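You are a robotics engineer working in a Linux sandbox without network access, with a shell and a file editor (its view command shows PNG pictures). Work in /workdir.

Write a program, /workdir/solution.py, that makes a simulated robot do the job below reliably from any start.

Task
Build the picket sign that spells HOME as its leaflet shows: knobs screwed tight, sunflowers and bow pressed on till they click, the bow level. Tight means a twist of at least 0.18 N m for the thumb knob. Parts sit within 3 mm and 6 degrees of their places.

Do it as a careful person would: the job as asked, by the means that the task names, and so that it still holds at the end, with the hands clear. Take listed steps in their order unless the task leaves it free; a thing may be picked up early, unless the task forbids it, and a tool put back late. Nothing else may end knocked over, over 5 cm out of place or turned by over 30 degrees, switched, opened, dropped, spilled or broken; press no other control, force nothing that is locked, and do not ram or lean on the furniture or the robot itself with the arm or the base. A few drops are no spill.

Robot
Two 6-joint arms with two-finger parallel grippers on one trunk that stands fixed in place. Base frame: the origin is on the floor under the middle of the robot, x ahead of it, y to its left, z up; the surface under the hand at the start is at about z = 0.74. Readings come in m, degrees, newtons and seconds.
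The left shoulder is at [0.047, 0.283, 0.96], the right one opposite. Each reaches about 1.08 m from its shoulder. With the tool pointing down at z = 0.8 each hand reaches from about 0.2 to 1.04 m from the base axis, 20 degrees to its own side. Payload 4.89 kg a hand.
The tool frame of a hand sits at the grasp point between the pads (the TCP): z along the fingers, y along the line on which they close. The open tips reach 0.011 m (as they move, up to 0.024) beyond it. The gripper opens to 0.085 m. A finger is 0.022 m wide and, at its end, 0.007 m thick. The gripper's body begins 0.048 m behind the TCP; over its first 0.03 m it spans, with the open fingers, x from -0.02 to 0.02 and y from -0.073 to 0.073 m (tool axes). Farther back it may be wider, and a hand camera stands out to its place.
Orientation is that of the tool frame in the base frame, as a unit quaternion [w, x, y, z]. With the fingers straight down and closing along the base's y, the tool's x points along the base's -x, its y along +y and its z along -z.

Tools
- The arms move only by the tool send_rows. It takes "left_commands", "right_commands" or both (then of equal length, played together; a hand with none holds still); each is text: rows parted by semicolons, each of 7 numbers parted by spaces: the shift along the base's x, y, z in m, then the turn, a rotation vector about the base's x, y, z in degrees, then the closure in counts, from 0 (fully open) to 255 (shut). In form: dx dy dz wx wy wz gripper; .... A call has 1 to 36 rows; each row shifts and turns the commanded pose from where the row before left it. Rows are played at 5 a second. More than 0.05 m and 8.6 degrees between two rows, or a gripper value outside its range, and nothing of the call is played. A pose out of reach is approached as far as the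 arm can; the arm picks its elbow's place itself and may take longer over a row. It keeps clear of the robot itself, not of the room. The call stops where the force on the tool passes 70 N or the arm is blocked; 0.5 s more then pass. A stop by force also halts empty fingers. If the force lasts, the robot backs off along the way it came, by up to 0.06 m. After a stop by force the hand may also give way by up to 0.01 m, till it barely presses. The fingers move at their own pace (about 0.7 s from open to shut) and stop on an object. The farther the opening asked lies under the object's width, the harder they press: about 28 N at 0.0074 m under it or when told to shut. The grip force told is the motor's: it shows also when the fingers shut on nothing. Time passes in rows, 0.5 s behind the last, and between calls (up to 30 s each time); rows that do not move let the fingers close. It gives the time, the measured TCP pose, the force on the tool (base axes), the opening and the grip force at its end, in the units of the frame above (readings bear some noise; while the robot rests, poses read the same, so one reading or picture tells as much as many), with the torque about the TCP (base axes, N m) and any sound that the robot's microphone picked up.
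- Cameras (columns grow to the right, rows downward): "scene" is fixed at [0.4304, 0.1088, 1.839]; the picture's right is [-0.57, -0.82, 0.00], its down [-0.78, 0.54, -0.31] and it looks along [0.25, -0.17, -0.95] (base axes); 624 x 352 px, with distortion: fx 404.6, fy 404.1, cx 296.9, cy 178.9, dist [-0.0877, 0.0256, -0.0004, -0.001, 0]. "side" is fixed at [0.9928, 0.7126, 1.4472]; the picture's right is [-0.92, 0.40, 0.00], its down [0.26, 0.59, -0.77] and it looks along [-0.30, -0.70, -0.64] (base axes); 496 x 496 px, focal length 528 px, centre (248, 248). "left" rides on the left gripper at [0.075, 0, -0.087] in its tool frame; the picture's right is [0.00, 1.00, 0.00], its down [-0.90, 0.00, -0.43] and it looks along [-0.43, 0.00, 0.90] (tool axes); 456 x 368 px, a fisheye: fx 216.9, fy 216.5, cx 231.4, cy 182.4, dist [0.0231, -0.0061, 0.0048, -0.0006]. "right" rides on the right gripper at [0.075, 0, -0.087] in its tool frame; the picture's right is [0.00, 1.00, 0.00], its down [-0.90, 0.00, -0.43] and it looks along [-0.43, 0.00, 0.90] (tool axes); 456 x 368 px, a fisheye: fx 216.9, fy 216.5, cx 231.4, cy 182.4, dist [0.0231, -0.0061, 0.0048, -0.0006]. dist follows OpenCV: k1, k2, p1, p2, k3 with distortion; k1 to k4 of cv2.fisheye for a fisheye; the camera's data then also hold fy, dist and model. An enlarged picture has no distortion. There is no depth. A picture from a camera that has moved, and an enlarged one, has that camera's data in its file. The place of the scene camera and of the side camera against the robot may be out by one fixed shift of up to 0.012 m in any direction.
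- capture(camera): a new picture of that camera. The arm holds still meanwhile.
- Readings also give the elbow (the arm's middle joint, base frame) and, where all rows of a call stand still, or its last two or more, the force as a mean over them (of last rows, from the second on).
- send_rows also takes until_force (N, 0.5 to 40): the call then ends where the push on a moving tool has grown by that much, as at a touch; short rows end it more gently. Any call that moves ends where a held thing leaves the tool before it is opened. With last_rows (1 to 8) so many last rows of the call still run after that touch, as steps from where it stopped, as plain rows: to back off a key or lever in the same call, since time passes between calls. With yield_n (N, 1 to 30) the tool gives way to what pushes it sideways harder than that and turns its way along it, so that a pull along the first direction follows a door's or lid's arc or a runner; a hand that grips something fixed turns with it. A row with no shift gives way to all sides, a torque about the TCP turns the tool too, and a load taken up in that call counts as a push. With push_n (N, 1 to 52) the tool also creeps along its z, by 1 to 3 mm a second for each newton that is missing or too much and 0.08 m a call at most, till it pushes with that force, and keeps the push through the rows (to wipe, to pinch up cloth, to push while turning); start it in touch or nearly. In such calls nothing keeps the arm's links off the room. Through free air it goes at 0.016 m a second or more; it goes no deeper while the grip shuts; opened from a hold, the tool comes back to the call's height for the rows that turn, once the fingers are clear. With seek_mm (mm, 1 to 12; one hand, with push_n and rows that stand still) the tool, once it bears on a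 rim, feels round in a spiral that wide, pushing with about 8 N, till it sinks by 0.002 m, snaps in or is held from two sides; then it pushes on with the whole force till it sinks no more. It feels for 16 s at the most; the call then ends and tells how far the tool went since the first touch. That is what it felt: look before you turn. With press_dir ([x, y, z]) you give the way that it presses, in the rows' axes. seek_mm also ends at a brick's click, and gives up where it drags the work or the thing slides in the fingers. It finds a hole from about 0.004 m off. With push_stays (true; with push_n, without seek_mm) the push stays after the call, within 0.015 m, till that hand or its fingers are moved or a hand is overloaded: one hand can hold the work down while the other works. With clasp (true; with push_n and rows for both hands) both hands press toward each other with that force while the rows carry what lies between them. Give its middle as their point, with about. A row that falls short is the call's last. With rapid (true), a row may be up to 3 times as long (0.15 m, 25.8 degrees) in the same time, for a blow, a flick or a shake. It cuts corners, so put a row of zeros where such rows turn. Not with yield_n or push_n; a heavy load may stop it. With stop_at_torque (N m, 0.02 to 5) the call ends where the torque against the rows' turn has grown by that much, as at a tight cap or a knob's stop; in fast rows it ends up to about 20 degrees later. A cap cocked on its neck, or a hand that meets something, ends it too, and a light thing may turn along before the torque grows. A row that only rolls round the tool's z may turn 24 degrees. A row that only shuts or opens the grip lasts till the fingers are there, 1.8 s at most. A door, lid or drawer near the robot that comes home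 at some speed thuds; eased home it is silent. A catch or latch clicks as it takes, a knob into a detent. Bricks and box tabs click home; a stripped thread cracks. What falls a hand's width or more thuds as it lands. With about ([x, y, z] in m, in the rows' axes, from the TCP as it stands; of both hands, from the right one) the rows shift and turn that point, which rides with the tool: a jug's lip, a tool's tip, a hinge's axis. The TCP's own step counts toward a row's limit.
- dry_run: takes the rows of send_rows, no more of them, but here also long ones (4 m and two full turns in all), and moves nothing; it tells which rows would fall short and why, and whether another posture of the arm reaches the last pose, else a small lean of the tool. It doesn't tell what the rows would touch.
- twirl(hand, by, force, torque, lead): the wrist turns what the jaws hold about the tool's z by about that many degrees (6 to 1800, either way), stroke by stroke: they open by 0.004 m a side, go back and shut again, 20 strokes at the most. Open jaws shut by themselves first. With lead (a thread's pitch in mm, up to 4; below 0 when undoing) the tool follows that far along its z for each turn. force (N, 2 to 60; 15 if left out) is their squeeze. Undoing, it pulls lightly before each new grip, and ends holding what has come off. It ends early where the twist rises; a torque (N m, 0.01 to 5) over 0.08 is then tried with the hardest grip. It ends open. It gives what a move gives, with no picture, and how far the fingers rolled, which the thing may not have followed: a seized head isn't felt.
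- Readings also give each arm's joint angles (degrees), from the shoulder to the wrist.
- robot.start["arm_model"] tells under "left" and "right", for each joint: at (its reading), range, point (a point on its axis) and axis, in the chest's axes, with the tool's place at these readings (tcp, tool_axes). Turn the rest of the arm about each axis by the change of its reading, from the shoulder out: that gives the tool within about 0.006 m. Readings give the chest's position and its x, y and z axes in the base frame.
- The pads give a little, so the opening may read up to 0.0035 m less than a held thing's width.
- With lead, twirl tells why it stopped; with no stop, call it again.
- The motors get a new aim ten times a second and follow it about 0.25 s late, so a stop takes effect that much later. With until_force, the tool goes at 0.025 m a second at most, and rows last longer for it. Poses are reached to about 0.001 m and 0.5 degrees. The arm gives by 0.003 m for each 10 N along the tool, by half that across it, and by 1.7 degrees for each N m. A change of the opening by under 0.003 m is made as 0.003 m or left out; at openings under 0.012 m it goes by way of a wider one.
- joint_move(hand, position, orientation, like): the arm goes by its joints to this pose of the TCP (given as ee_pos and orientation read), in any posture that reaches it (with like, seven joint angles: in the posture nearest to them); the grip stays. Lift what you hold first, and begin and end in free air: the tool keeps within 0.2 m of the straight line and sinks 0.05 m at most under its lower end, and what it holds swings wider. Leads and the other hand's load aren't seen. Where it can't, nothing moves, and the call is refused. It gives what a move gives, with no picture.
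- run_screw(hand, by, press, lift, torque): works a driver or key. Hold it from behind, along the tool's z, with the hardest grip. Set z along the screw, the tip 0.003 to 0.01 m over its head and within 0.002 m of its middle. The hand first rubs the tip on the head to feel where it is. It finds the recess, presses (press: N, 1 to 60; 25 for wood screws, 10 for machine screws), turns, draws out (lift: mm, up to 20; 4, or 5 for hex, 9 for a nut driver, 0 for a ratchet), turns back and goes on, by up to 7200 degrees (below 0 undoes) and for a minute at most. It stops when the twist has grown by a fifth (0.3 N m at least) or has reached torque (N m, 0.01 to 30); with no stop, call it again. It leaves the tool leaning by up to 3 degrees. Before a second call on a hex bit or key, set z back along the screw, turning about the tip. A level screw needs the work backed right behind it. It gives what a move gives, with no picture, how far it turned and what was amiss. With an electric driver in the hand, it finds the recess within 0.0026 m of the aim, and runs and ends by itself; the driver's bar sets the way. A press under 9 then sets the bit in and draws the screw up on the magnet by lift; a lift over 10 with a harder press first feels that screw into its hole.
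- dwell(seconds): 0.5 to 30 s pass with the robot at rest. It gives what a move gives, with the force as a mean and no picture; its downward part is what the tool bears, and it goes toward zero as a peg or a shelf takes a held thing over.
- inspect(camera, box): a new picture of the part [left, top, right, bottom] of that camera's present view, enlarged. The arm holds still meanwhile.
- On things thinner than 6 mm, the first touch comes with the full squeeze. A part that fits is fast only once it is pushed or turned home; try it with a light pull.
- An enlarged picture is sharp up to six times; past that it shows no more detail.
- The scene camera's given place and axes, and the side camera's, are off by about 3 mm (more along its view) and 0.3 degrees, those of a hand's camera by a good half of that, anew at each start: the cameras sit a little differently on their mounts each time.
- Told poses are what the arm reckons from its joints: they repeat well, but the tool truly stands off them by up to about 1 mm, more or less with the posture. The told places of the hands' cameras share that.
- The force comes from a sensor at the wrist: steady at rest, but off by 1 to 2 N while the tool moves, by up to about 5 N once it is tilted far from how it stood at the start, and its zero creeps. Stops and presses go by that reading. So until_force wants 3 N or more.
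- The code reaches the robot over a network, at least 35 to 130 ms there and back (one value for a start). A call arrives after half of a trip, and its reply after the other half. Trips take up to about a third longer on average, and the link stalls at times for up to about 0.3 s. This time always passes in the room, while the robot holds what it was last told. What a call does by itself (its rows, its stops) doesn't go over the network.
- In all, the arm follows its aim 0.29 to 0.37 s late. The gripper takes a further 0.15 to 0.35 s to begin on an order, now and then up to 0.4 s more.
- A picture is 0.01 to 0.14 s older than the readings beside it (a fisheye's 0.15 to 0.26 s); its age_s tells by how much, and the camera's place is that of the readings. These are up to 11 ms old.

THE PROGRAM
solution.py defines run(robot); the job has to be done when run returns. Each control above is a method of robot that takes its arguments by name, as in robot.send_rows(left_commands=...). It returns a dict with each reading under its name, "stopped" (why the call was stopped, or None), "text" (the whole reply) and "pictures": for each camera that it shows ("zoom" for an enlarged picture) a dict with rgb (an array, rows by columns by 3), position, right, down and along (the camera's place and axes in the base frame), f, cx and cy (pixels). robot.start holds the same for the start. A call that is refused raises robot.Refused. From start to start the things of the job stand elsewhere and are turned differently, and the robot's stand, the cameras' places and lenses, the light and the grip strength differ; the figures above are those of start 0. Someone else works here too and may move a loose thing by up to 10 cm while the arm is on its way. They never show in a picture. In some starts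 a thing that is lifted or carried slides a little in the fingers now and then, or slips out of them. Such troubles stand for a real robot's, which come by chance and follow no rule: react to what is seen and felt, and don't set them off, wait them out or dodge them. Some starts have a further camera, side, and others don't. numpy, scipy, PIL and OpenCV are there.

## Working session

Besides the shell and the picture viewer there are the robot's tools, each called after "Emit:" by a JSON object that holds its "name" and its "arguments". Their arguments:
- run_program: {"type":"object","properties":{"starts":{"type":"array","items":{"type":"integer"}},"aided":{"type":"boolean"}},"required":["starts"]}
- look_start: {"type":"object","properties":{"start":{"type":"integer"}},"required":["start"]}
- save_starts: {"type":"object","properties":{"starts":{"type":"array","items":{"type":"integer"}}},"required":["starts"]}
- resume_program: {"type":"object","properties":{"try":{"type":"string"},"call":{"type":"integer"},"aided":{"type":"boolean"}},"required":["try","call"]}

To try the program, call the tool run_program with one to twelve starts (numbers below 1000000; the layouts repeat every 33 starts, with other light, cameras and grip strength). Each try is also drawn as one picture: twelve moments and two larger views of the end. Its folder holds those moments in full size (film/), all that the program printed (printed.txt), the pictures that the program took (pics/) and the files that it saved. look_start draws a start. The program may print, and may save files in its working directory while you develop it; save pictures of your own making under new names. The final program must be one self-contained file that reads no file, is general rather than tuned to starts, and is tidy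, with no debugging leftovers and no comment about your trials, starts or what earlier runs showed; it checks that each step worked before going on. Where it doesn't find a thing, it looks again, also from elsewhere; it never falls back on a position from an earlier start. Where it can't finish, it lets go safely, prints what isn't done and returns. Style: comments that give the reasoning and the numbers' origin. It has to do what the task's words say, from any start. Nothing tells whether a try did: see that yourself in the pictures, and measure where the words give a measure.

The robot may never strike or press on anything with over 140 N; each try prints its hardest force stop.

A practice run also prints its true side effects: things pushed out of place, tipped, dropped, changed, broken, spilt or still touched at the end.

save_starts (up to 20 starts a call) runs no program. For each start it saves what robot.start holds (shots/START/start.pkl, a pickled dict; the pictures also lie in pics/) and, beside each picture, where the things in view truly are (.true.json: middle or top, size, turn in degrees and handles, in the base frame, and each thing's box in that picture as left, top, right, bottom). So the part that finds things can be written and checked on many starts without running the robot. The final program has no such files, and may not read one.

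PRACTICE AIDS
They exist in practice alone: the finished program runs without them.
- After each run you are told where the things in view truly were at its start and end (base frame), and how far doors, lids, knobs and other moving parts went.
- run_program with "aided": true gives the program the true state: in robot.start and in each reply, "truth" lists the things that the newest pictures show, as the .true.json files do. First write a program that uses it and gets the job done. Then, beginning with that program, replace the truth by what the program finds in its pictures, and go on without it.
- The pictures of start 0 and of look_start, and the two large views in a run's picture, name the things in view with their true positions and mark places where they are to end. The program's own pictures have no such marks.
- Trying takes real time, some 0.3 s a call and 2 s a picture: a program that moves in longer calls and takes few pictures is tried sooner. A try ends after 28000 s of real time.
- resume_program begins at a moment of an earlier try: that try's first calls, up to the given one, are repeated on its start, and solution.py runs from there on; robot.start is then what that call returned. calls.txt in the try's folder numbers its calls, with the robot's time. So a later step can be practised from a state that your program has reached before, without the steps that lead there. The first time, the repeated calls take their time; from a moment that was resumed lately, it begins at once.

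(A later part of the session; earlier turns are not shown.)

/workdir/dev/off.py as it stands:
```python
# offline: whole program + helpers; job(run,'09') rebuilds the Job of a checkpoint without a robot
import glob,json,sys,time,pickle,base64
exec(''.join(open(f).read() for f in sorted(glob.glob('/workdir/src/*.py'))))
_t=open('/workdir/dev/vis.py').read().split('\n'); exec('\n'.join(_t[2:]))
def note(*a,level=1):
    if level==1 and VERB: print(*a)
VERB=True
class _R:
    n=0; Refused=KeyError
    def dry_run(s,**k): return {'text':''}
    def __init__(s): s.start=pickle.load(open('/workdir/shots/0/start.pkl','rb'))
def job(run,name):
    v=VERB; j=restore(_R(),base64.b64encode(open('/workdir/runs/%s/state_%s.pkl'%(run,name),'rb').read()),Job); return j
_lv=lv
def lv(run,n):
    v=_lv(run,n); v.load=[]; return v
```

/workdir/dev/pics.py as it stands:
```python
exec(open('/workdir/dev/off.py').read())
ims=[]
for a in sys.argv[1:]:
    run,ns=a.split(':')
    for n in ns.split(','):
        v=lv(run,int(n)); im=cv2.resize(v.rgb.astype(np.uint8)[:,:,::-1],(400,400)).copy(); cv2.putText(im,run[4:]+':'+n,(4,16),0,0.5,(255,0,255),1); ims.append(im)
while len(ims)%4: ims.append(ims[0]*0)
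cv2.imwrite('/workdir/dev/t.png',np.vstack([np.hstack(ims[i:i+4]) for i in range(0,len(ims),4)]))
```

Emit:
{"name": "run_program", "arguments": {"starts": [111,112,113,114,115,116,117,118]}}

```text
start 111: the program ran to its end; ended at 766 s after 536 calls; force stops 0; side effects: none; picture: runs/034_start111/film.png
truly, at the start (base frame, m): sign back middle [0.65, -0.015, 0.769], turned -90.0 degrees; white picket middle [0.596, 0.37, 0.765], turned -90.0 degrees; green picket middle [0.596, 0.285, 0.765], turned -90.0 degrees; white picket middle [0.596, -0.315, 0.765], turned -90.0 degrees; green picket middle [0.596, -0.4, 0.765], turned -90.0 degrees; cross rail middle [0.497, -0.015, 0.761], turned -90.0 degrees; cross rail middle [0.8, -0.015, 0.761], turned -90.0 degrees; letter h plaque middle [0.77, 0.285, 0.757], turned -90.0 degrees; wreath plaque middle [0.791, 0.385, 0.765], turned -159.0 degrees; letter m plaque middle [0.806, -0.443, 0.757], turned 168.0 degrees; letter e plaque middle [0.831, -0.315, 0.756], turned 81.0 degrees; thumb knob middle [0.505, 0.228, 0.758], turned 13.0 degrees; sunflower button middle [0.64, 0.195, 0.759], turned -90.0 degrees; thumb knob middle [0.494, 0.173, 0.758], turned 106.0 degrees; sunflower button middle [0.705, 0.195, 0.759], turned -90.0 degrees; thumb knob middle [0.477, -0.25, 0.758], turned 148.0 degrees
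truly, at the end (base frame, m): sign back middle [0.65, -0.015, 0.769], turned -90.0 degrees; white picket middle [0.649, 0.084, 0.771], turned -90.0 degrees; green picket middle [0.649, 0.018, 0.771], turned -90.0 degrees; white picket middle [0.649, -0.048, 0.771], turned -90.0 degrees; green picket middle [0.649, -0.114, 0.771], turned -90.0 degrees; cross rail middle [0.532, -0.016, 0.753], turned -90.0 degrees; cross rail middle [0.7, -0.015, 0.776], turned -90.0 degrees; letter h plaque middle [0.77, 0.285, 0.757], turned -90.0 degrees; wreath plaque middle [0.791, 0.385, 0.765], turned -159.0 degrees; letter m plaque middle [0.806, -0.443, 0.757], turned 168.0 degrees; letter e plaque middle [0.831, -0.315, 0.756], turned 81.0 degrees; thumb knob middle [0.505, 0.228, 0.758], turned 13.0 degrees; sunflower button middle [0.64, 0.195, 0.759], turned -90.0 degrees; thumb knob middle [0.494, 0.173, 0.758], turned 107.0 degrees; sunflower button middle [0.705, 0.195, 0.759], turned -90.0 degrees; thumb knob middle [0.477, -0.25, 0.758], turned 148.0 degrees
Stopped: the rail didn't go on
Not mounted: rail, knob, knob, knob, knob, sunflower, sunflower, sunflower, sunflower, H, wreath, M, E, bow

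start 112: the program ran to its end; ended at 2869 s after 1839 calls; force stops 0; side effects: none; picture: runs/034_start112/film.png
truly, at the start (base frame, m): sign back middle [0.65, -0.015, 0.769], turned -90.0 degrees; white picket middle [0.597, 0.37, 0.765], turned -90.0 degrees; green picket middle [0.597, 0.285, 0.765], turned -90.0 degrees; white picket middle [0.597, -0.315, 0.765], turned -90.0 degrees; green picket middle [0.612, -0.4, 0.765], turned -90.0 degrees; cross rail middle [0.497, -0.015, 0.761], turned -90.0 degrees; cross rail middle [0.8, -0.015, 0.761], turned -90.0 degrees; letter h plaque middle [0.78, 0.29, 0.757], turned 64.0 degrees; wreath plaque middle [0.83, 0.37, 0.764], turned -96.0 degrees; letter m plaque middle [0.8, -0.211, 0.757], turned -153.0 degrees; letter e plaque middle [0.82, -0.37, 0.757], turned -92.0 degrees; thumb knob middle [0.456, 0.328, 0.753], turned -96.0 degrees; sunflower button middle [0.631, 0.219, 0.759], turned -152.0 degrees; thumb knob middle [0.568, 0.158, 0.758], turned -100.0 degrees; sunflower button middle [0.705, 0.195, 0.759], turned -90.0 degrees; thumb knob middle [0.5, -0.197, 0.758], turned -167.0 degrees
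truly, at the end (base frame, m): sign back middle [0.648, -0.013, 0.769], turned -90.0 degrees; white picket middle [0.647, 0.085, 0.771], turned -90.0 degrees; green picket middle [0.646, 0.019, 0.771], turned -90.0 degrees; white picket middle [0.646, -0.047, 0.771], turned -90.0 degrees; green picket middle [0.646, -0.113, 0.771], turned -90.0 degrees; cross rail middle [0.573, -0.013, 0.776], turned -90.0 degrees; cross rail middle [0.697, -0.013, 0.776], turned 90.0 degrees; letter h plaque middle [0.635, 0.085, 0.78], turned -90.0 degrees; wreath plaque middle [0.635, 0.019, 0.788], turned -91.0 degrees; letter m plaque middle [0.635, -0.046, 0.78], turned -91.0 degrees; letter e plaque middle [0.635, -0.113, 0.78], turned -90.0 degrees; thumb knob middle [0.574, 0.086, 0.79], turned 140.0 degrees; sunflower button middle [0.573, 0.02, 0.792], turned -169.0 degrees; thumb knob middle [0.698, 0.085, 0.79], turned -122.0 degrees; sunflower button middle [0.697, 0.019, 0.792], turned -90.0 degrees; thumb knob middle [0.572, -0.112, 0.79], turned 164.0 degrees
The sign is finished.

start 113: the program ran to its end; ended at 2985 s after 1874 calls; force stops 0; side effects: none; picture: runs/034_start113/film.png
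truly, at the start (base frame, m): sign back middle [0.55, 0.035, 0.769], turned -90.0 degrees; white picket middle [0.497, 0.42, 0.765], turned -90.0 degrees; green picket middle [0.497, 0.335, 0.765], turned -90.0 degrees; white picket middle [0.497, -0.265, 0.765], turned -90.0 degrees; green picket middle [0.51, -0.354, 0.765], turned -96.0 degrees; cross rail middle [0.397, 0.035, 0.761], turned -90.0 degrees; cross rail middle [0.7, 0.035, 0.761], turned -90.0 degrees; letter h plaque middle [0.721, 0.333, 0.757], turned 2.0 degrees; wreath plaque middle [0.701, 0.423, 0.765], turned -143.0 degrees; letter m plaque middle [0.68, -0.394, 0.757], turned -115.0 degrees; letter e plaque middle [0.709, -0.268, 0.757], turned 51.0 degrees; thumb knob middle [0.375, 0.278, 0.758], turned -127.0 degrees; sunflower button middle [0.381, 0.203, 0.759], turned 90.0 degrees; thumb knob middle [0.485, 0.278, 0.758], turned -172.0 degrees; sunflower button middle [0.597, 0.224, 0.759], turned -96.0 degrees; thumb knob middle [0.378, -0.17, 0.758], turned -149.0 degrees
truly, at the end (base frame, m): sign back middle [0.549, 0.037, 0.769], turned -90.0 degrees; white picket middle [0.548, 0.136, 0.771], turned -90.0 degrees; green picket middle [0.548, 0.07, 0.771], turned -90.0 degrees; white picket middle [0.548, 0.004, 0.771], turned -90.0 degrees; green picket middle [0.546, -0.063, 0.771], turned -90.0 degrees; cross rail middle [0.474, 0.037, 0.776], turned -90.0 degrees; cross rail middle [0.598, 0.037, 0.776], turned -90.0 degrees; letter h plaque middle [0.536, 0.136, 0.78], turned 89.0 degrees; wreath plaque middle [0.537, 0.069, 0.788], turned -90.0 degrees; letter m plaque middle [0.536, 0.004, 0.78], turned -90.0 degrees; letter e plaque middle [0.534, -0.063,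 0.78], turned -90.0 degrees; thumb knob middle [0.474, 0.136, 0.79], turned -152.0 degrees; sunflower button middle [0.474, 0.07, 0.792], turned 90.0 degrees; thumb knob middle [0.598, 0.136, 0.79], turned 165.0 degrees; sunflower button middle [0.598, 0.07, 0.792], turned -96.0 degrees; thumb knob middle [0.474, -0.062, 0.79], turned -174.0 degrees
The sign is finished.

start 114: the program ran to its end; ended at 2273 s after 904 calls; force stops 0; side effects: none; picture: runs/034_start114/film.png
truly, at the start (base frame, m): sign back middle [0.75, -0.015, 0.769], turned -90.0 degrees; white picket middle [0.696, 0.37, 0.765], turned -90.0 degrees; green picket middle [0.696, 0.285, 0.765], turned -90.0 degrees; white picket middle [0.696, -0.315, 0.765], turned -90.0 degrees; green picket middle [0.696, -0.4, 0.765], turned -90.0 degrees; cross rail middle [0.597, -0.015, 0.761], turned -90.0 degrees; cross rail middle [0.9, -0.015, 0.761], turned -90.0 degrees; letter h plaque middle [0.87, 0.285, 0.757], turned -90.0 degrees; wreath plaque middle [0.908, 0.384, 0.765], turned -44.0 degrees; letter m plaque middle [1.03, -0.39, 0.748], turned -17.0 degrees; letter e plaque middle [0.911, -0.325, 0.757], turned -58.0 degrees; thumb knob middle [0.574, 0.184, 0.758], turned -172.0 degrees; sunflower button middle [0.738, 0.214, 0.759], turned 149.0 degrees; thumb knob middle [0.663, 0.219, 0.758], turned -120.0 degrees; sunflower button middle [0.805, 0.195, 0.759], turned -90.0 degrees; thumb knob middle [0.577, -0.204, 0.758], turned 152.0 degrees
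truly, at the end (base frame, m): sign back middle [0.75, -0.013, 0.769], turned -90.0 degrees; white picket middle [0.747, 0.086, 0.771], turned -90.0 degrees; green picket middle [0.748, 0.02, 0.771], turned -90.0 degrees; white picket middle [0.748, -0.046, 0.771], turned -90.0 degrees; green picket middle [0.749, -0.112, 0.771], turned -90.0 degrees; cross rail middle [0.674, -0.013, 0.776], turned -90.0 degrees; cross rail middle [0.798, -0.012, 0.776], turned -90.0 degrees; letter h plaque middle [0.87, 0.285, 0.757], turned -90.0 degrees; wreath plaque middle [0.908, 0.384, 0.765], turned -44.0 degrees; letter m plaque middle [1.03, -0.39, 0.748], turned -17.0 degrees; letter e plaque middle [0.911, -0.325, 0.757], turned -58.0 degrees; thumb knob middle [0.674, 0.086, 0.79], turned 167.0 degrees; sunflower button middle [0.738, 0.214, 0.759], turned 149.0 degrees; thumb knob middle [0.798, 0.086, 0.79], turned -134.0 degrees; sunflower button middle [0.805, 0.195, 0.759], turned -90.0 degrees; thumb knob middle [0.149, -0.065, 0.055], turned -3.0 degrees
Stopped: the knob didn't go on
Not mounted: knob, sunflower, sunflower, sunflower, sunflower, H, wreath, M, E, bow

start 115: the program ran to its end; ended at 1093 s after 730 calls; force stops 0; side effects: none; picture: runs/034_start115/film.png
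truly, at the start (base frame, m): sign back middle [0.7, 0.035, 0.769], turned -90.0 degrees; white picket middle [0.658, 0.434, 0.765], turned -72.0 degrees; green picket middle [0.646, 0.335, 0.765], turned -90.0 degrees; white picket middle [0.646, -0.265, 0.765], turned -90.0 degrees; green picket middle [0.658, -0.388, 0.759], turned 68.0 degrees; cross rail middle [0.547, 0.035, 0.761], turned -90.0 degrees; cross rail middle [0.85, 0.035, 0.761], turned -90.0 degrees; letter h plaque middle [0.82, 0.335, 0.757], turned -90.0 degrees; wreath plaque middle [0.85, 0.435, 0.765], turned 71.0 degrees; letter m plaque middle [0.997, -0.242, 0.748], turned -155.0 degrees; letter e plaque middle [0.82, -0.198, 0.757], turned 73.0 degrees; thumb knob middle [0.572, 0.262, 0.758], turned -36.0 degrees; sunflower button middle [0.686, 0.262, 0.759], turned -84.0 degrees; thumb knob middle [0.625, 0.245, 0.758], turned -90.0 degrees; sunflower button middle [0.755, 0.245, 0.759], turned -90.0 degrees; thumb knob middle [0.533, -0.197, 0.758], turned -78.0 degrees
truly, at the end (base frame, m): sign back middle [0.696, 0.035, 0.769], turned -89.0 degrees; white picket middle [0.691, 0.133, 0.771], turned -89.0 degrees; green picket middle [0.692, 0.067, 0.771], turned -89.0 degrees; white picket middle [0.694, 0.001, 0.771], turned -89.0 degrees; green picket middle [0.695, -0.064, 0.771], turned -89.0 degrees; cross rail middle [0.744, 0.036, 0.776], turned -89.0 degrees; cross rail middle [0.82, 0.035, 0.762], turned -90.0 degrees; letter h plaque middle [0.82, 0.335, 0.757], turned -90.0 degrees; wreath plaque middle [0.85, 0.435, 0.765], turned 71.0 degrees; letter m plaque middle [0.997, -0.242, 0.748], turned -155.0 degrees; letter e plaque middle [0.82, -0.198, 0.757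], turned 73.0 degrees; thumb knob middle [0.572, 0.262, 0.758], turned -36.0 degrees; sunflower button middle [0.686, 0.262, 0.759], turned -84.0 degrees; thumb knob middle [0.625, 0.245, 0.758], turned -90.0 degrees; sunflower button middle [0.755, 0.245, 0.759], turned -90.0 degrees; thumb knob middle [0.533, -0.197, 0.758], turned -78.0 degrees
Stopped: the rail didn't go on
Not mounted: rail, knob, knob, knob, knob, sunflower, sunflower, sunflower, sunflower, H, wreath, M, E, bow

start 116: the program ran to its end; ended at 840 s after 679 calls; force stops 0; side effects: none; picture: runs/034_start116/film.png
truly, at the start (base frame, m): sign back middle [0.7, -0.015, 0.769], turned -90.0 degrees; white picket middle [0.646, 0.37, 0.765], turned -90.0 degrees; green picket middle [0.646, 0.285, 0.765], turned -90.0 degrees; white picket middle [0.646, -0.315, 0.765], turned -90.0 degrees; green picket middle [0.646, -0.4, 0.765], turned -90.0 degrees; cross rail middle [0.547, -0.015, 0.761], turned -90.0 degrees; cross rail middle [0.85, -0.015, 0.761], turned -90.0 degrees; letter h plaque middle [0.85, 0.27, 0.757], turned -60.0 degrees; wreath plaque middle [0.809, 0.39, 0.765], turned -151.0 degrees; letter m plaque middle [0.992, -0.354, 0.748], turned -7.0 degrees; letter e plaque middle [0.858, -0.322, 0.757], turned 71.0 degrees; thumb knob middle [0.517, 0.225, 0.758], turned -29.0 degrees; sunflower button middle [0.532, 0.16, 0.759], turned 123.0 degrees; thumb knob middle [0.582, 0.228, 0.758], turned -123.0 degrees; sunflower button middle [0.739, 0.203, 0.759], turned 9.0 degrees; thumb knob middle [0.559, -0.192, 0.758], turned -67.0 degrees
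truly, at the end (base frame, m): sign back middle [0.704, -0.016, 0.769], turned -91.0 degrees; white picket middle [0.703, 0.083, 0.771], turned -90.0 degrees; green picket middle [0.703, 0.017, 0.771], turned -90.0 degrees; white picket middle [0.702, -0.049, 0.771], turned -91.0 degrees; green picket middle [0.7, -0.115, 0.771], turned -90.0 degrees; cross rail middle [0.573, -0.014, 0.762], turned -89.0 degrees; cross rail middle [0.752, -0.016, 0.776], turned -91.0 degrees; letter h plaque middle [0.85, 0.27, 0.757], turned -60.0 degrees; wreath plaque middle [0.809, 0.39, 0.765], turned -151.0 degrees; letter m plaque middle [0.992, -0.354, 0.748], turned -7.0 degrees; letter e plaque middle [0.858, -0.322, 0.757], turned 71.0 degrees; thumb knob middle [0.517, 0.225, 0.758], turned -29.0 degrees; sunflower button middle [0.532, 0.16, 0.759], turned 123.0 degrees; thumb knob middle [0.582, 0.228, 0.758], turned -124.0 degrees; sunflower button middle [0.739, 0.203, 0.759], turned 9.0 degrees; thumb knob middle [0.559, -0.192, 0.758], turned -67.0 degrees
Stopped: the rail didn't go on
Not mounted: rail, knob, knob, knob, knob, sunflower, sunflower, sunflower, sunflower, H, wreath, M, E, bow

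start 117: the program ran to its end; ended at 903 s after 486 calls; force stops 0; side effects: none; picture: runs/034_start117/film.png
truly, at the start (base frame, m): sign back middle [0.75, -0.115, 0.769], turned -90.0 degrees; white picket middle [0.696, 0.27, 0.765], turned -90.0 degrees; green picket middle [0.696, 0.185, 0.765], turned -90.0 degrees; white picket middle [0.697, -0.415, 0.765], turned -90.0 degrees; green picket middle [0.697, -0.5, 0.765], turned -90.0 degrees; cross rail middle [0.597, -0.115, 0.761], turned -90.0 degrees; cross rail middle [0.9, -0.115, 0.761], turned -90.0 degrees; letter h plaque middle [0.927, 0.165, 0.757], turned -161.0 degrees; wreath plaque middle [0.911, 0.278, 0.765], turned -109.0 degrees; letter m plaque middle [0.897, -0.535, 0.757], turned 22.0 degrees; letter e plaque middle [1.032, -0.411, 0.748], turned -52.0 degrees; thumb knob middle [0.632, 0.077, 0.758], turned 18.0 degrees; sunflower button middle [0.74, 0.095, 0.759], turned -90.0 degrees; thumb knob middle [0.689, 0.123, 0.758], turned 148.0 degrees; sunflower button middle [0.805, 0.095, 0.759], turned -90.0 degrees; thumb knob middle [0.634, -0.351, 0.758], turned 70.0 degrees
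truly, at the end (base frame, m): sign back middle [0.75, -0.119, 0.769], turned -90.0 degrees; white picket middle [0.749, -0.021, 0.771], turned -90.0 degrees; green picket middle [0.748, -0.086, 0.771], turned -90.0 degrees; white picket middle [0.735, -0.208, 0.789], turned 120.0 degrees; green picket middle [0.697, -0.5, 0.765], turned -90.0 degrees; cross rail middle [0.597, -0.115, 0.761], turned -90.0 degrees; cross rail middle [0.9, -0.115, 0.761], turned -90.0 degrees; letter h plaque middle [0.927, 0.165, 0.757], turned -161.0 degrees; wreath plaque middle [0.911, 0.278, 0.765], turned -109.0 degrees; letter m plaque middle [0.897, -0.535, 0.757], turned 22.0 degrees; letter e plaque middle [1.032, -0.411, 0.748], turned -52.0 degrees; thumb knob middle [0.632, 0.077, 0.758], turned 18.0 degrees; sunflower button middle [0.74, 0.095, 0.759], turned -90.0 degrees; thumb knob middle [0.689, 0.123, 0.758], turned 148.0 degrees; sunflower button middle [0.805, 0.095, 0.759], turned -90.0 degrees; thumb knob middle [0.634, -0.351, 0.758], turned 70.0 degrees
Stopped: the white picket didn't go on
Not mounted: white picket, green picket, rail, rail, knob, knob, knob, knob, sunflower, sunflower, sunflower, sunflower, H, wreath, M, E, bow

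start 118: the program ran to its end; ended at 2102 s after 977 calls; force stops 0; side effects: none; picture: runs/034_start118/film.png
truly, at the start (base frame, m): sign back middle [0.7, -0.065, 0.769], turned -90.0 degrees; white picket middle [0.646, 0.32, 0.765], turned -90.0 degrees; green picket middle [0.646, 0.235, 0.765], turned -90.0 degrees; white picket middle [0.647, -0.365, 0.765], turned -90.0 degrees; green picket middle [0.647, -0.45, 0.765], turned -90.0 degrees; cross rail middle [0.547, -0.065, 0.761], turned -90.0 degrees; cross rail middle [0.85, -0.065, 0.761], turned -90.0 degrees; letter h plaque middle [0.82, 0.235, 0.757], turned -90.0 degrees; wreath plaque middle [0.855, 0.33, 0.765], turned 73.0 degrees; letter m plaque middle [0.842, -0.417, 0.757], turned -20.0 degrees; letter e plaque middle [0.828, -0.285, 0.757], turned 64.0 degrees; thumb knob middle [0.517, 0.164, 0.758], turned 120.0 degrees; sunflower button middle [0.69, 0.145, 0.759], turned -90.0 degrees; thumb knob middle [0.625, 0.145, 0.758], turned -90.0 degrees; sunflower button middle [0.755, 0.145, 0.759], turned -90.0 degrees; thumb knob middle [0.519, -0.296, 0.758], turned 89.0 degrees
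truly, at the end (base frame, m): sign back middle [0.699, -0.063, 0.769], turned -90.0 degrees; white picket middle [0.696, 0.037, 0.771], turned -91.0 degrees; green picket middle [0.697, -0.03, 0.771], turned -90.0 degrees; white picket middle [0.697, -0.096, 0.771], turned -90.0 degrees; green picket middle [0.696, -0.162, 0.771], turned -90.0 degrees; cross rail middle [0.623, -0.062, 0.776], turned -90.0 degrees; cross rail middle [0.748, -0.063, 0.776], turned -90.0 degrees; letter h plaque middle [0.685, 0.037, 0.78], turned -90.0 degrees; wreath plaque middle [0.694, -0.028, 0.801], turned -95.0 degrees; letter m plaque middle [0.842, -0.417, 0.757], turned -20.0 degrees; letter e plaque middle [0.828, -0.285, 0.757], turned 64.0 degrees; thumb knob middle [0.624, 0.037, 0.79], turned 94.0 degrees; sunflower button middle [0.623, -0.029, 0.792], turned -91.0 degrees; thumb knob middle [0.748, 0.036, 0.79], turned -115.0 degrees; sunflower button middle [0.747, -0.03, 0.792], turned 148.0 degrees; thumb knob middle [0.623, -0.161, 0.79], turned 69.0 degrees
Stopped: the wreath wasn't found
Not mounted: wreath, M, E, bow
```

```bash
cd /workdir && for s in 111 115 116 117 118; do echo "=== $s"; awk '/^STEP/{buf=""} {buf=buf"\n"$0} END{print buf}' runs/034_start$s/log.txt | grep -v "shows\|stock\|flat \|refit\|^  File\|~~\|^    self\|^    job\|^    raise" | cut -c1-175 | head -34; done
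```

```text
=== 111

STEP 5 rail (-62.0, 0, 9.0) t 458.8
    refind [(0.83, [-3.0, 1.0], 2.0, 'rail')]
  located rail [497.9 -15.9 757.2] tilt 0.1 head 0.02 share 0.39 views 97 
  plan direct left (270, 26, 0, 0, [0.0, -0.0, 0.0]) pitch 0 open 42 cost 1.3 goal [575.7 -16.1 772. ] tilt 0.0 head -0.03
    gripped 0.0261 hold [ 0.  -0.  26.1] tilt 179.9 head 89.81
    in hand 102 shift [ 0.33  0.16 -0.05] turn [0.   0.15 0.16] share 0.37 w 0.0261
    TEST DROP [-46.12   0.39  42.  ]
    DROPPED at [529.2 -15.7 813.9] tilt 0.1 head -0.14 493.5
    refind [(0.81, [-2.0, 4.0], -2.0, 'rail')]
  located rail [531.6 -15.9 749.3] tilt 0.1 head -0.15 share 0.54 views 103 
  NO PLAN
    refind [(0.74, [-3.0, -2.0], -2.0, 'rail')]
  located rail [531.7 -15.4 749. ] tilt 0.1 head -0.18 share 0.50 views 106 
  NO PLAN
    refind [(0.77, [-3.0, 4.0], -2.0, 'rail')]
  located rail [531.4 -16.  749.5] tilt 0.1 head -0.13 share 0.39 views 109 
  NO PLAN
    refind [(0.81, [-3.0, 4.0], -2.0, 'rail')]
  located rail [532.  -15.9 749.1] tilt 0.1 head -0.18 share 0.54 views 112 
  NO PLAN
    refind [(0.75, [-3.0, 3.0], -2.0, 'rail')]
  located rail [531.7 -15.5 749.3] tilt 0.1 head -0.15 share 0.55 views 115 
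  NO PLAN
    refind [(0.76, [-3.0, 6.0], -2.0, 'rail')]
  located rail [531.9 -15.9 749.3] tilt 0.1 head -0.14 share 0.36 views 118 
  NO PLAN
    refind [(0.8, [-3.0, 4.0], -2.0, 'rail')]
  located rail [531.7 -15.8 749.2] tilt 0.1 head -0.15 share 0.47 views 121 
  NO PLAN
    refind [(0.75, [-3.0, -3.0], -2.0, 'rail')]
  located rail [531.6 -15.5 749. ] tilt 0.0 head -0.17 share 0.49 views 124 
  NO PLAN
    refind [(0.77, [-3.0, 6.0], -2.0, 'rail')]
=== 115

STEP 5 rail (-62.0, 0, 9.0) t 575.8
  MISS 1
    refind []
    refind [(0.45, [123.0, 69.0], 2.0, 'rail')]
    refind [(0.46, [-0.0, -0.0], -2.0, 'rail')]
  located rail [799.1  35.  767.5] tilt 0.1 head 0.51 share 0.33 views 141 
  plan direct right (270, 26, 0, 0, [-0.0, -0.0, 0.0]) pitch 0 open 42 cost 4.5 goal [622.1  34.8 772. ] tilt 0.0 head 0.40
    MOVED
    refind [(0.47, [7.0, -0.0], -2.0, 'rail')]
  located rail [799.   32.5 765.7] tilt 0.1 head 0.51 share 0.25 views 145 NOT THERE
  MISS 2
    refind []
    refind [(0.46, [124.0, -14.0], 2.0, 'rail')]
    refind [(0.47, [-3.0, 81.0], -2.0, 'rail')]
  located rail [799.3  35.8 765.6] tilt 0.1 head 0.46 share 0.25 views 168 NOT THERE
  MISS 3
    refind [(0.49, [6.0, -0.0], -2.0, 'rail')]
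  located rail [799.6  30.1 764.9] tilt 0.2 head 0.24 share 0.32 views 171 
  plan direct right (270, 26, 0, 0, [-0.0, 0.0, 0.0]) pitch -10 open 42 cost 6.0 goal [622.1  34.8 772. ] tilt 0.0 head 0.40
    MOVED
    refind [(0.47, [4.0, 6.0], 2.0, 'rail')]
  located rail [798.2  37.4 770.8] tilt 0.1 head 0.68 share 0.24 views 175 
  plan direct left (270, 26, 0, -15, [-0.0, -0.0, 0.0]) pitch 0 open 42 cost 2.7 goal [622.1  34.8 772. ] tilt 0.0 head 0.40
    MOVED
    refind [(0.45, [6.0, -3.0], -2.0, 'rail')]
  located rail [799.   30.7 767.4] tilt 0.1 head 0.35 share 0.28 views 179 
  plan direct right (270, 26, 0, 15, [-0.0, 0.0, 0.0]) pitch 0 open 42 cost 5.0 goal [622.1  34.8 772. ] tilt 0.0 head 0.40
    MOVED
    refind [(0.53, [7.0, 6.0], 2.0, 'rail')]
  located rail [799.4  33.4 765.5] tilt 1.6 head 1.12 share 0.33 views 183 
  plan direct right (270, 26, 0, -66, [-0.0, 0.0, 0.0]) pitch 0 open 42 cost 7.0 goal [622.1  34.8 772. ] tilt 0.0 head 0.40
    FELL SHORT ['right hand out of reach, approached as far as the arm can: row 1 (row 1: joint 3 at its end (1 is at the shoulder); short by 0.008 m and 4.0 degrees)']
    FELL SHORT ['right hand out of reach, approached as far as the arm can: row 1 (row 1: joint 3 at its end (1 is at the shoulder); short by 0.007 m and 3.0 degrees)']
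=== 116

STEP 5 rail (-62.0, 0, 9.0) t 499.6
    refind [(0.84, [-2.0, 3.0], -2.0, 'rail')]
  located rail [547.  -15.  757.4] tilt 0.1 head -0.07 share 0.40 views 102 
  plan direct right (90, 26, 0, 0, [-0.0, -0.0, 0.0]) pitch 0 open 42 cost 1.3 goal [625. -14. 772.] tilt 0.0 head -0.08
    gripped 0.0261 hold [ 0.2 -0.5 25.6] tilt 179.9 head -89.93
    in hand 107 shift [-0.44 -0.16 -0.26] turn [ 0.   -0.02 -0.03] share 0.47 w 0.0261
    DROPPED at [585.4 -14.2 833.8] tilt 0.1 head -0.04 528.0
    refind [(0.56, [-15.0, -0.0], -2.0, 'rail')]
  located rail [577.6 -14.2 765.9] tilt 0.1 head 0.13 share 0.27 views 108 
  plan direct right (270, 26, 0, 15, [-0.0, 0.0, 0.0]) pitch -15 open 42 cost 6.5 goal [625. -14. 772.] tilt 0.0 head -0.08
    MOVED
    refind [(0.49, [-9.0, -2.0], -2.0, 'rail')]
  located rail [578.4 -15.7 764.2] tilt 0.1 head 0.14 share 0.25 views 112 
  plan RESTAGE right (270, 26, 0, 135, [0.0, 0.0, 0.0]) pitch 0 open 42 cost 9.4 goal [548. -18. 757.] tilt 0.0 head 2.00
    BLOCKED 0.003857483087768663 True
    refind [(0.49, [-9.0, 4.0], -2.0, 'rail')]
  located rail [578.7 -14.3 763.5] tilt 0.0 head 0.11 share 0.25 views 116 
  plan RESTAGE right (270, 26, 0, -135, [-0.0, 0.0, 0.0]) pitch 0 open 42 cost 9.5 goal [548. -18. 757.] tilt 0.0 head 2.00
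    BLOCKED 0.0031971455664291486 True
    refind [(0.58, [-8.0, 1.0], -2.0, 'rail')]
  located rail [578.3 -11.8 764.5] tilt 0.1 head 0.18 share 0.22 views 120 
  plan direct left (90, 26, 0, 0, [-0.0, -0.0, 0.0]) pitch -10 open 42 cost 7.9 goal [625. -14. 772.] tilt 0.0 head -0.08
    BLOCKED 0.003854175497361088 True
    refind [(0.49, [-8.0, -5.0], -2.0, 'rail')]
  located rail [577.  -12.2 769.2] tilt 27.4 head 0.74 share 0.42 views 124 NOT THERE
  MISS 1
    refind [(0.49, [-9.0, 1.0], -2.0, 'rail')]
  located rail [578.6 -12.1 764.3] tilt 0.1 head 0.29 share 0.29 views 127 
  plan direct left (270, 26, 0, -66, [0.0, 0.0, 0.0]) pitch 10 open 42 cost 8.1 goal [625. -14. 772.] tilt 0.0 head -0.08
    gripped 0.0096 hold [-65.6   4.6  18.1] tilt 170.4 head 89.59
    WRONG WIDTH
    refind [(0.59, [-8.0, -2.0], 2.0, 'rail')]
  located rail [581.8 -14.5 765.2] tilt 0.1 head -0.32 share 0.18 views 132 NOT THERE
=== 117

STEP 2 white picket (0, -33.0, 0) t 220.7
    refind [(0.93, [-9.0, -4.0], 0.0, 'white picket')]
  located white picket [ 686.1 -414.1  757.1] tilt 0.1 head 0.04 share 0.71 views 48 
  plan direct right (0, 52, 0, 0, [0.0, -0.0, 0.0]) pitch 0 open 68 cost 2.0 goal [ 737.2 -147.1  763. ] tilt 0.0 head -0.04
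    gripped 0.0519 hold [ 0.4  0.  23.2] tilt 179.9 head 179.89
    in hand 53 shift [ 0.07 -0.03 -0.12] turn [-0.06  0.09 -0.08] share 0.91 w 0.0519
    TEST DROP [-11.89 -61.45  51.  ]
    DROPPED at [ 724.3 -208.6  814.1] tilt 0.1 head 0.19 256.9
    refind [(0.68, [-9.0, 0.0], 180.0, 'white picket')]
  located white picket [ 725.3 -212.4  763.5] tilt 0.2 head -179.78 share 0.30 views 54 
  plan direct right (180, 52, 0, 20, [-0.0, 0.0, 0.0]) pitch 5 open 68 cost 3.4 goal [ 737.2 -147.1  763. ] tilt 0.0 head -0.04
    gripped 0.0088 hold [19.1 -1.8 26.9] tilt 174.8 head -0.24
    WRONG WIDTH
    refind []
  MISS 1
    refind []
  MISS 2
    refind [(0.65, [-34.0, -198.0], 355.0, 'white picket')]
    refind []
  MISS 3
    refind []
  MISS 4
    refind [(0.65, [-34.0, -196.0], 355.0, 'white picket')]
    refind []
  MISS 5
    refind []
  MISS 6
    refind [(0.64, [-34.0, -196.0], 355.0, 'white picket')]
    refind []
  MISS 7
    refind []
  MISS 8
    refind [(0.63, [-34.0, -198.0], 355.0, 'white picket')]
=== 118

STEP 15 wreath (0, 33.0, 9.0) t 1797.1
    refind [(0.8, [0.0, -3.0], 160.0, 'plaque')]
      wreath [ 0.04 -0.47 -0.54 -0.45]
  located wreath [855.  330.4 749.2] tilt 0.1 head 162.71 share 0.85 views 241 
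  plan direct left (180, 50, 0, 0, [0.0, -0.0, 0.0]) pitch 0 open 66 cost 2.7 goal [684.4 -29.7 772. ] tilt 0.0 head -0.45
    gripped 0.0501 hold [-0.  -0.4 26.9] tilt 179.7 head 0.26
    in hand 246 shift [ 0.33  0.09 -0.06] turn [ 0.08 -0.02 -0.24] share 0.90 w 0.0501
    TEST DROP [-2.27  0.21 25.82]
    DROPPED at [683.1 -29.4 798. ] tilt 0.2 head -0.60 1838.4
    refind [(0.83, [-3.0, -1.0], 0.0, 'wreath'), (0.81, [-3.0, -1.0], 350.0, 'wreath')]
      wreath [ 0.03 -0.46 -0.64 -0.43]
  located wreath [682.8 -29.9 777.6] tilt 11.0 head -0.89 share 0.65 views 247 
  plan direct left (0, 50, 0, 0, [0.8, -0.0, 3.9]) pitch 5 open 66 cost 2.5 goal [684.4 -29.7 772. ] tilt 0.0 head -0.45
    gripped 0.0501 hold [-0.1  0.4 32.5] tilt 175.3 head 179.80
    in hand 252 shift [ 0.27  0.04 -0.04] turn [-0.18  0.    0.35] share 0.77 w 0.0501
    DROPPED at [724.7 -30.6 823.8] tilt 0.3 head -0.60 1875.7
    refind []
  MISS 1
    refind []
  MISS 2
    refind []
    refind []
    refind [(0.88, [0.0, 0.0], 150.0, 'plaque')]
      letters {'H': 0.42, 'M': 0.27, 'E': 0.89}
  located E [ 828.2 -284.9  749.5] tilt 0.4 head 154.40 share 0.86 views 275 
    refind [(0.86, [3.0, 0.0], 70.0, 'plaque')]
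      letters {'H': 0.73, 'M': 0.94, 'E': 0.22}
  located M [ 842.1 -416.8  749.4] tilt 0.2 head 69.94 share 0.89 views 278 
  MISS 3
    refind []
    refind []
    refind [(0.88, [0.0, -1.0], 160.0, 'plaque')]
      letters {'H': 0.43, 'M': 0.28, 'E': 0.89}
```

```bash
cd /workdir && python3 dev/pics.py 034_start111:104,105 034_start115:142,143 034_start116:109,110 034_start117:55,56 034_start118:253,254 ; awk '/^STEP 4/{p=1} /^STEP 5/{p=0} p' runs/034_start115/log.txt | grep -v "shows\|stock\|flat \|refit" | cut -c1-170
```

```text
STEP 4 rail (62.0, 0, 9.0) t 286.7
    refind [(0.84, [1.0, -2.0], -2.0, 'rail')]
  located rail [850.5  34.8 757.2] tilt 0.1 head -0.21 share 0.45 views 66 
  plan direct right (90, 26, 0, 0, [-0.0, -0.0, 0.0]) pitch 0 open 42 cost 1.3 goal [748.7  35.2 772. ] tilt 0.0 head -0.12
    gripped 0.026 hold [ 0.3  0.2 26. ] tilt 180.0 head -90.30
    in hand 71 shift [-0.09 -0.23  0.09] turn [-0.    0.15  0.01] share 0.41 w 0.026
    TEST DROP [82.   -0.29 42.  ]
    DROPPED at [830.3  34.5 814.9] tilt 0.1 head -0.12 330.6
    refind [(0.48, [-21.0, 4.0], -2.0, 'rail')]
  located rail [804.5  35.7 765.2] tilt 0.1 head -0.92 share 0.32 views 72 
  plan direct left (90, 26, 0, 0, [-0.0, 0.0, 0.0]) pitch -10 open 34 cost 6.8 goal [748.7  35.2 772. ] tilt 0.0 head -0.12
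    MOVED
    refind [(0.46, [3.0, -0.0], -2.0, 'rail')]
  located rail [811.1  36.3 737.9] tilt 0.2 head -0.97 share 0.33 views 76 NOT THERE
  MISS 1
    refind [(0.46, [-3.0, 1.0], -2.0, 'rail')]
  located rail [802.7  33.2 772. ] tilt 0.3 head -1.03 share 0.18 views 79 
  plan direct right (90, 26, 0, 15, [-0.0, 0.0, 0.0]) pitch 0 open 42 cost 1.9 goal [748.7  35.2 772. ] tilt 0.0 head -0.12
    MOVED
    refind [(0.56, [7.0, 1.0], -2.0, 'rail')]
  located rail [804.3  35.5 765.5] tilt 0.2 head -1.01 share 0.36 views 83 
  plan direct left (90, 26, 0, 66, [-0.0, -0.0, 0.0]) pitch -10 open 34 cost 8.6 goal [748.7  35.2 772. ] tilt 0.0 head -0.12
    gripped 0.0093 hold [67.1  2.1 16.2] tilt 170.1 head -89.30
    WRONG WIDTH
    refind []
  MISS 2
    refind []
    refind []
    refind [(0.68, [-0.0, -11.0], -2.0, 'rail')]
  located rail [547.4  34.7 757.5] tilt 0.0 head -0.06 share 0.32 views 109 
  plan direct right (90, 26, 0, 0, [0.0, 0.0, 0.0]) pitch 0 open 42 cost 1.3 goal [748.7  35.2 772. ] tilt 0.0 head -0.12
    gripped 0.026 hold [ 0.1 -0.4 25.9] tilt 179.8 head -89.97
    in hand 114 shift [-0.12 -0.3   0.04] turn [-0.01  0.17  0.01] share 0.54 w 0.026
    sign [115] [-3.01 -0.04  0.13] turn 0.49 share 0.77 473
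    in hand 116 shift [-0.15  0.04 -0.05] turn [ 0.01  0.58 -0.01] share 0.67 w 0.026
    host 117 [1.57 0.06 0.  ] share 0.82 54 
    down: height 0.6 off [-0.04  0.69] force [-0.2  0.3  2.3] True 
    sign [118] [ 0.37 -0.01  0.24] turn 0.03 share 0.73 743
    check 119 [0.95 1.3 ] turn 0.35 shares [0.6]
checkpoint 05 call 382
```

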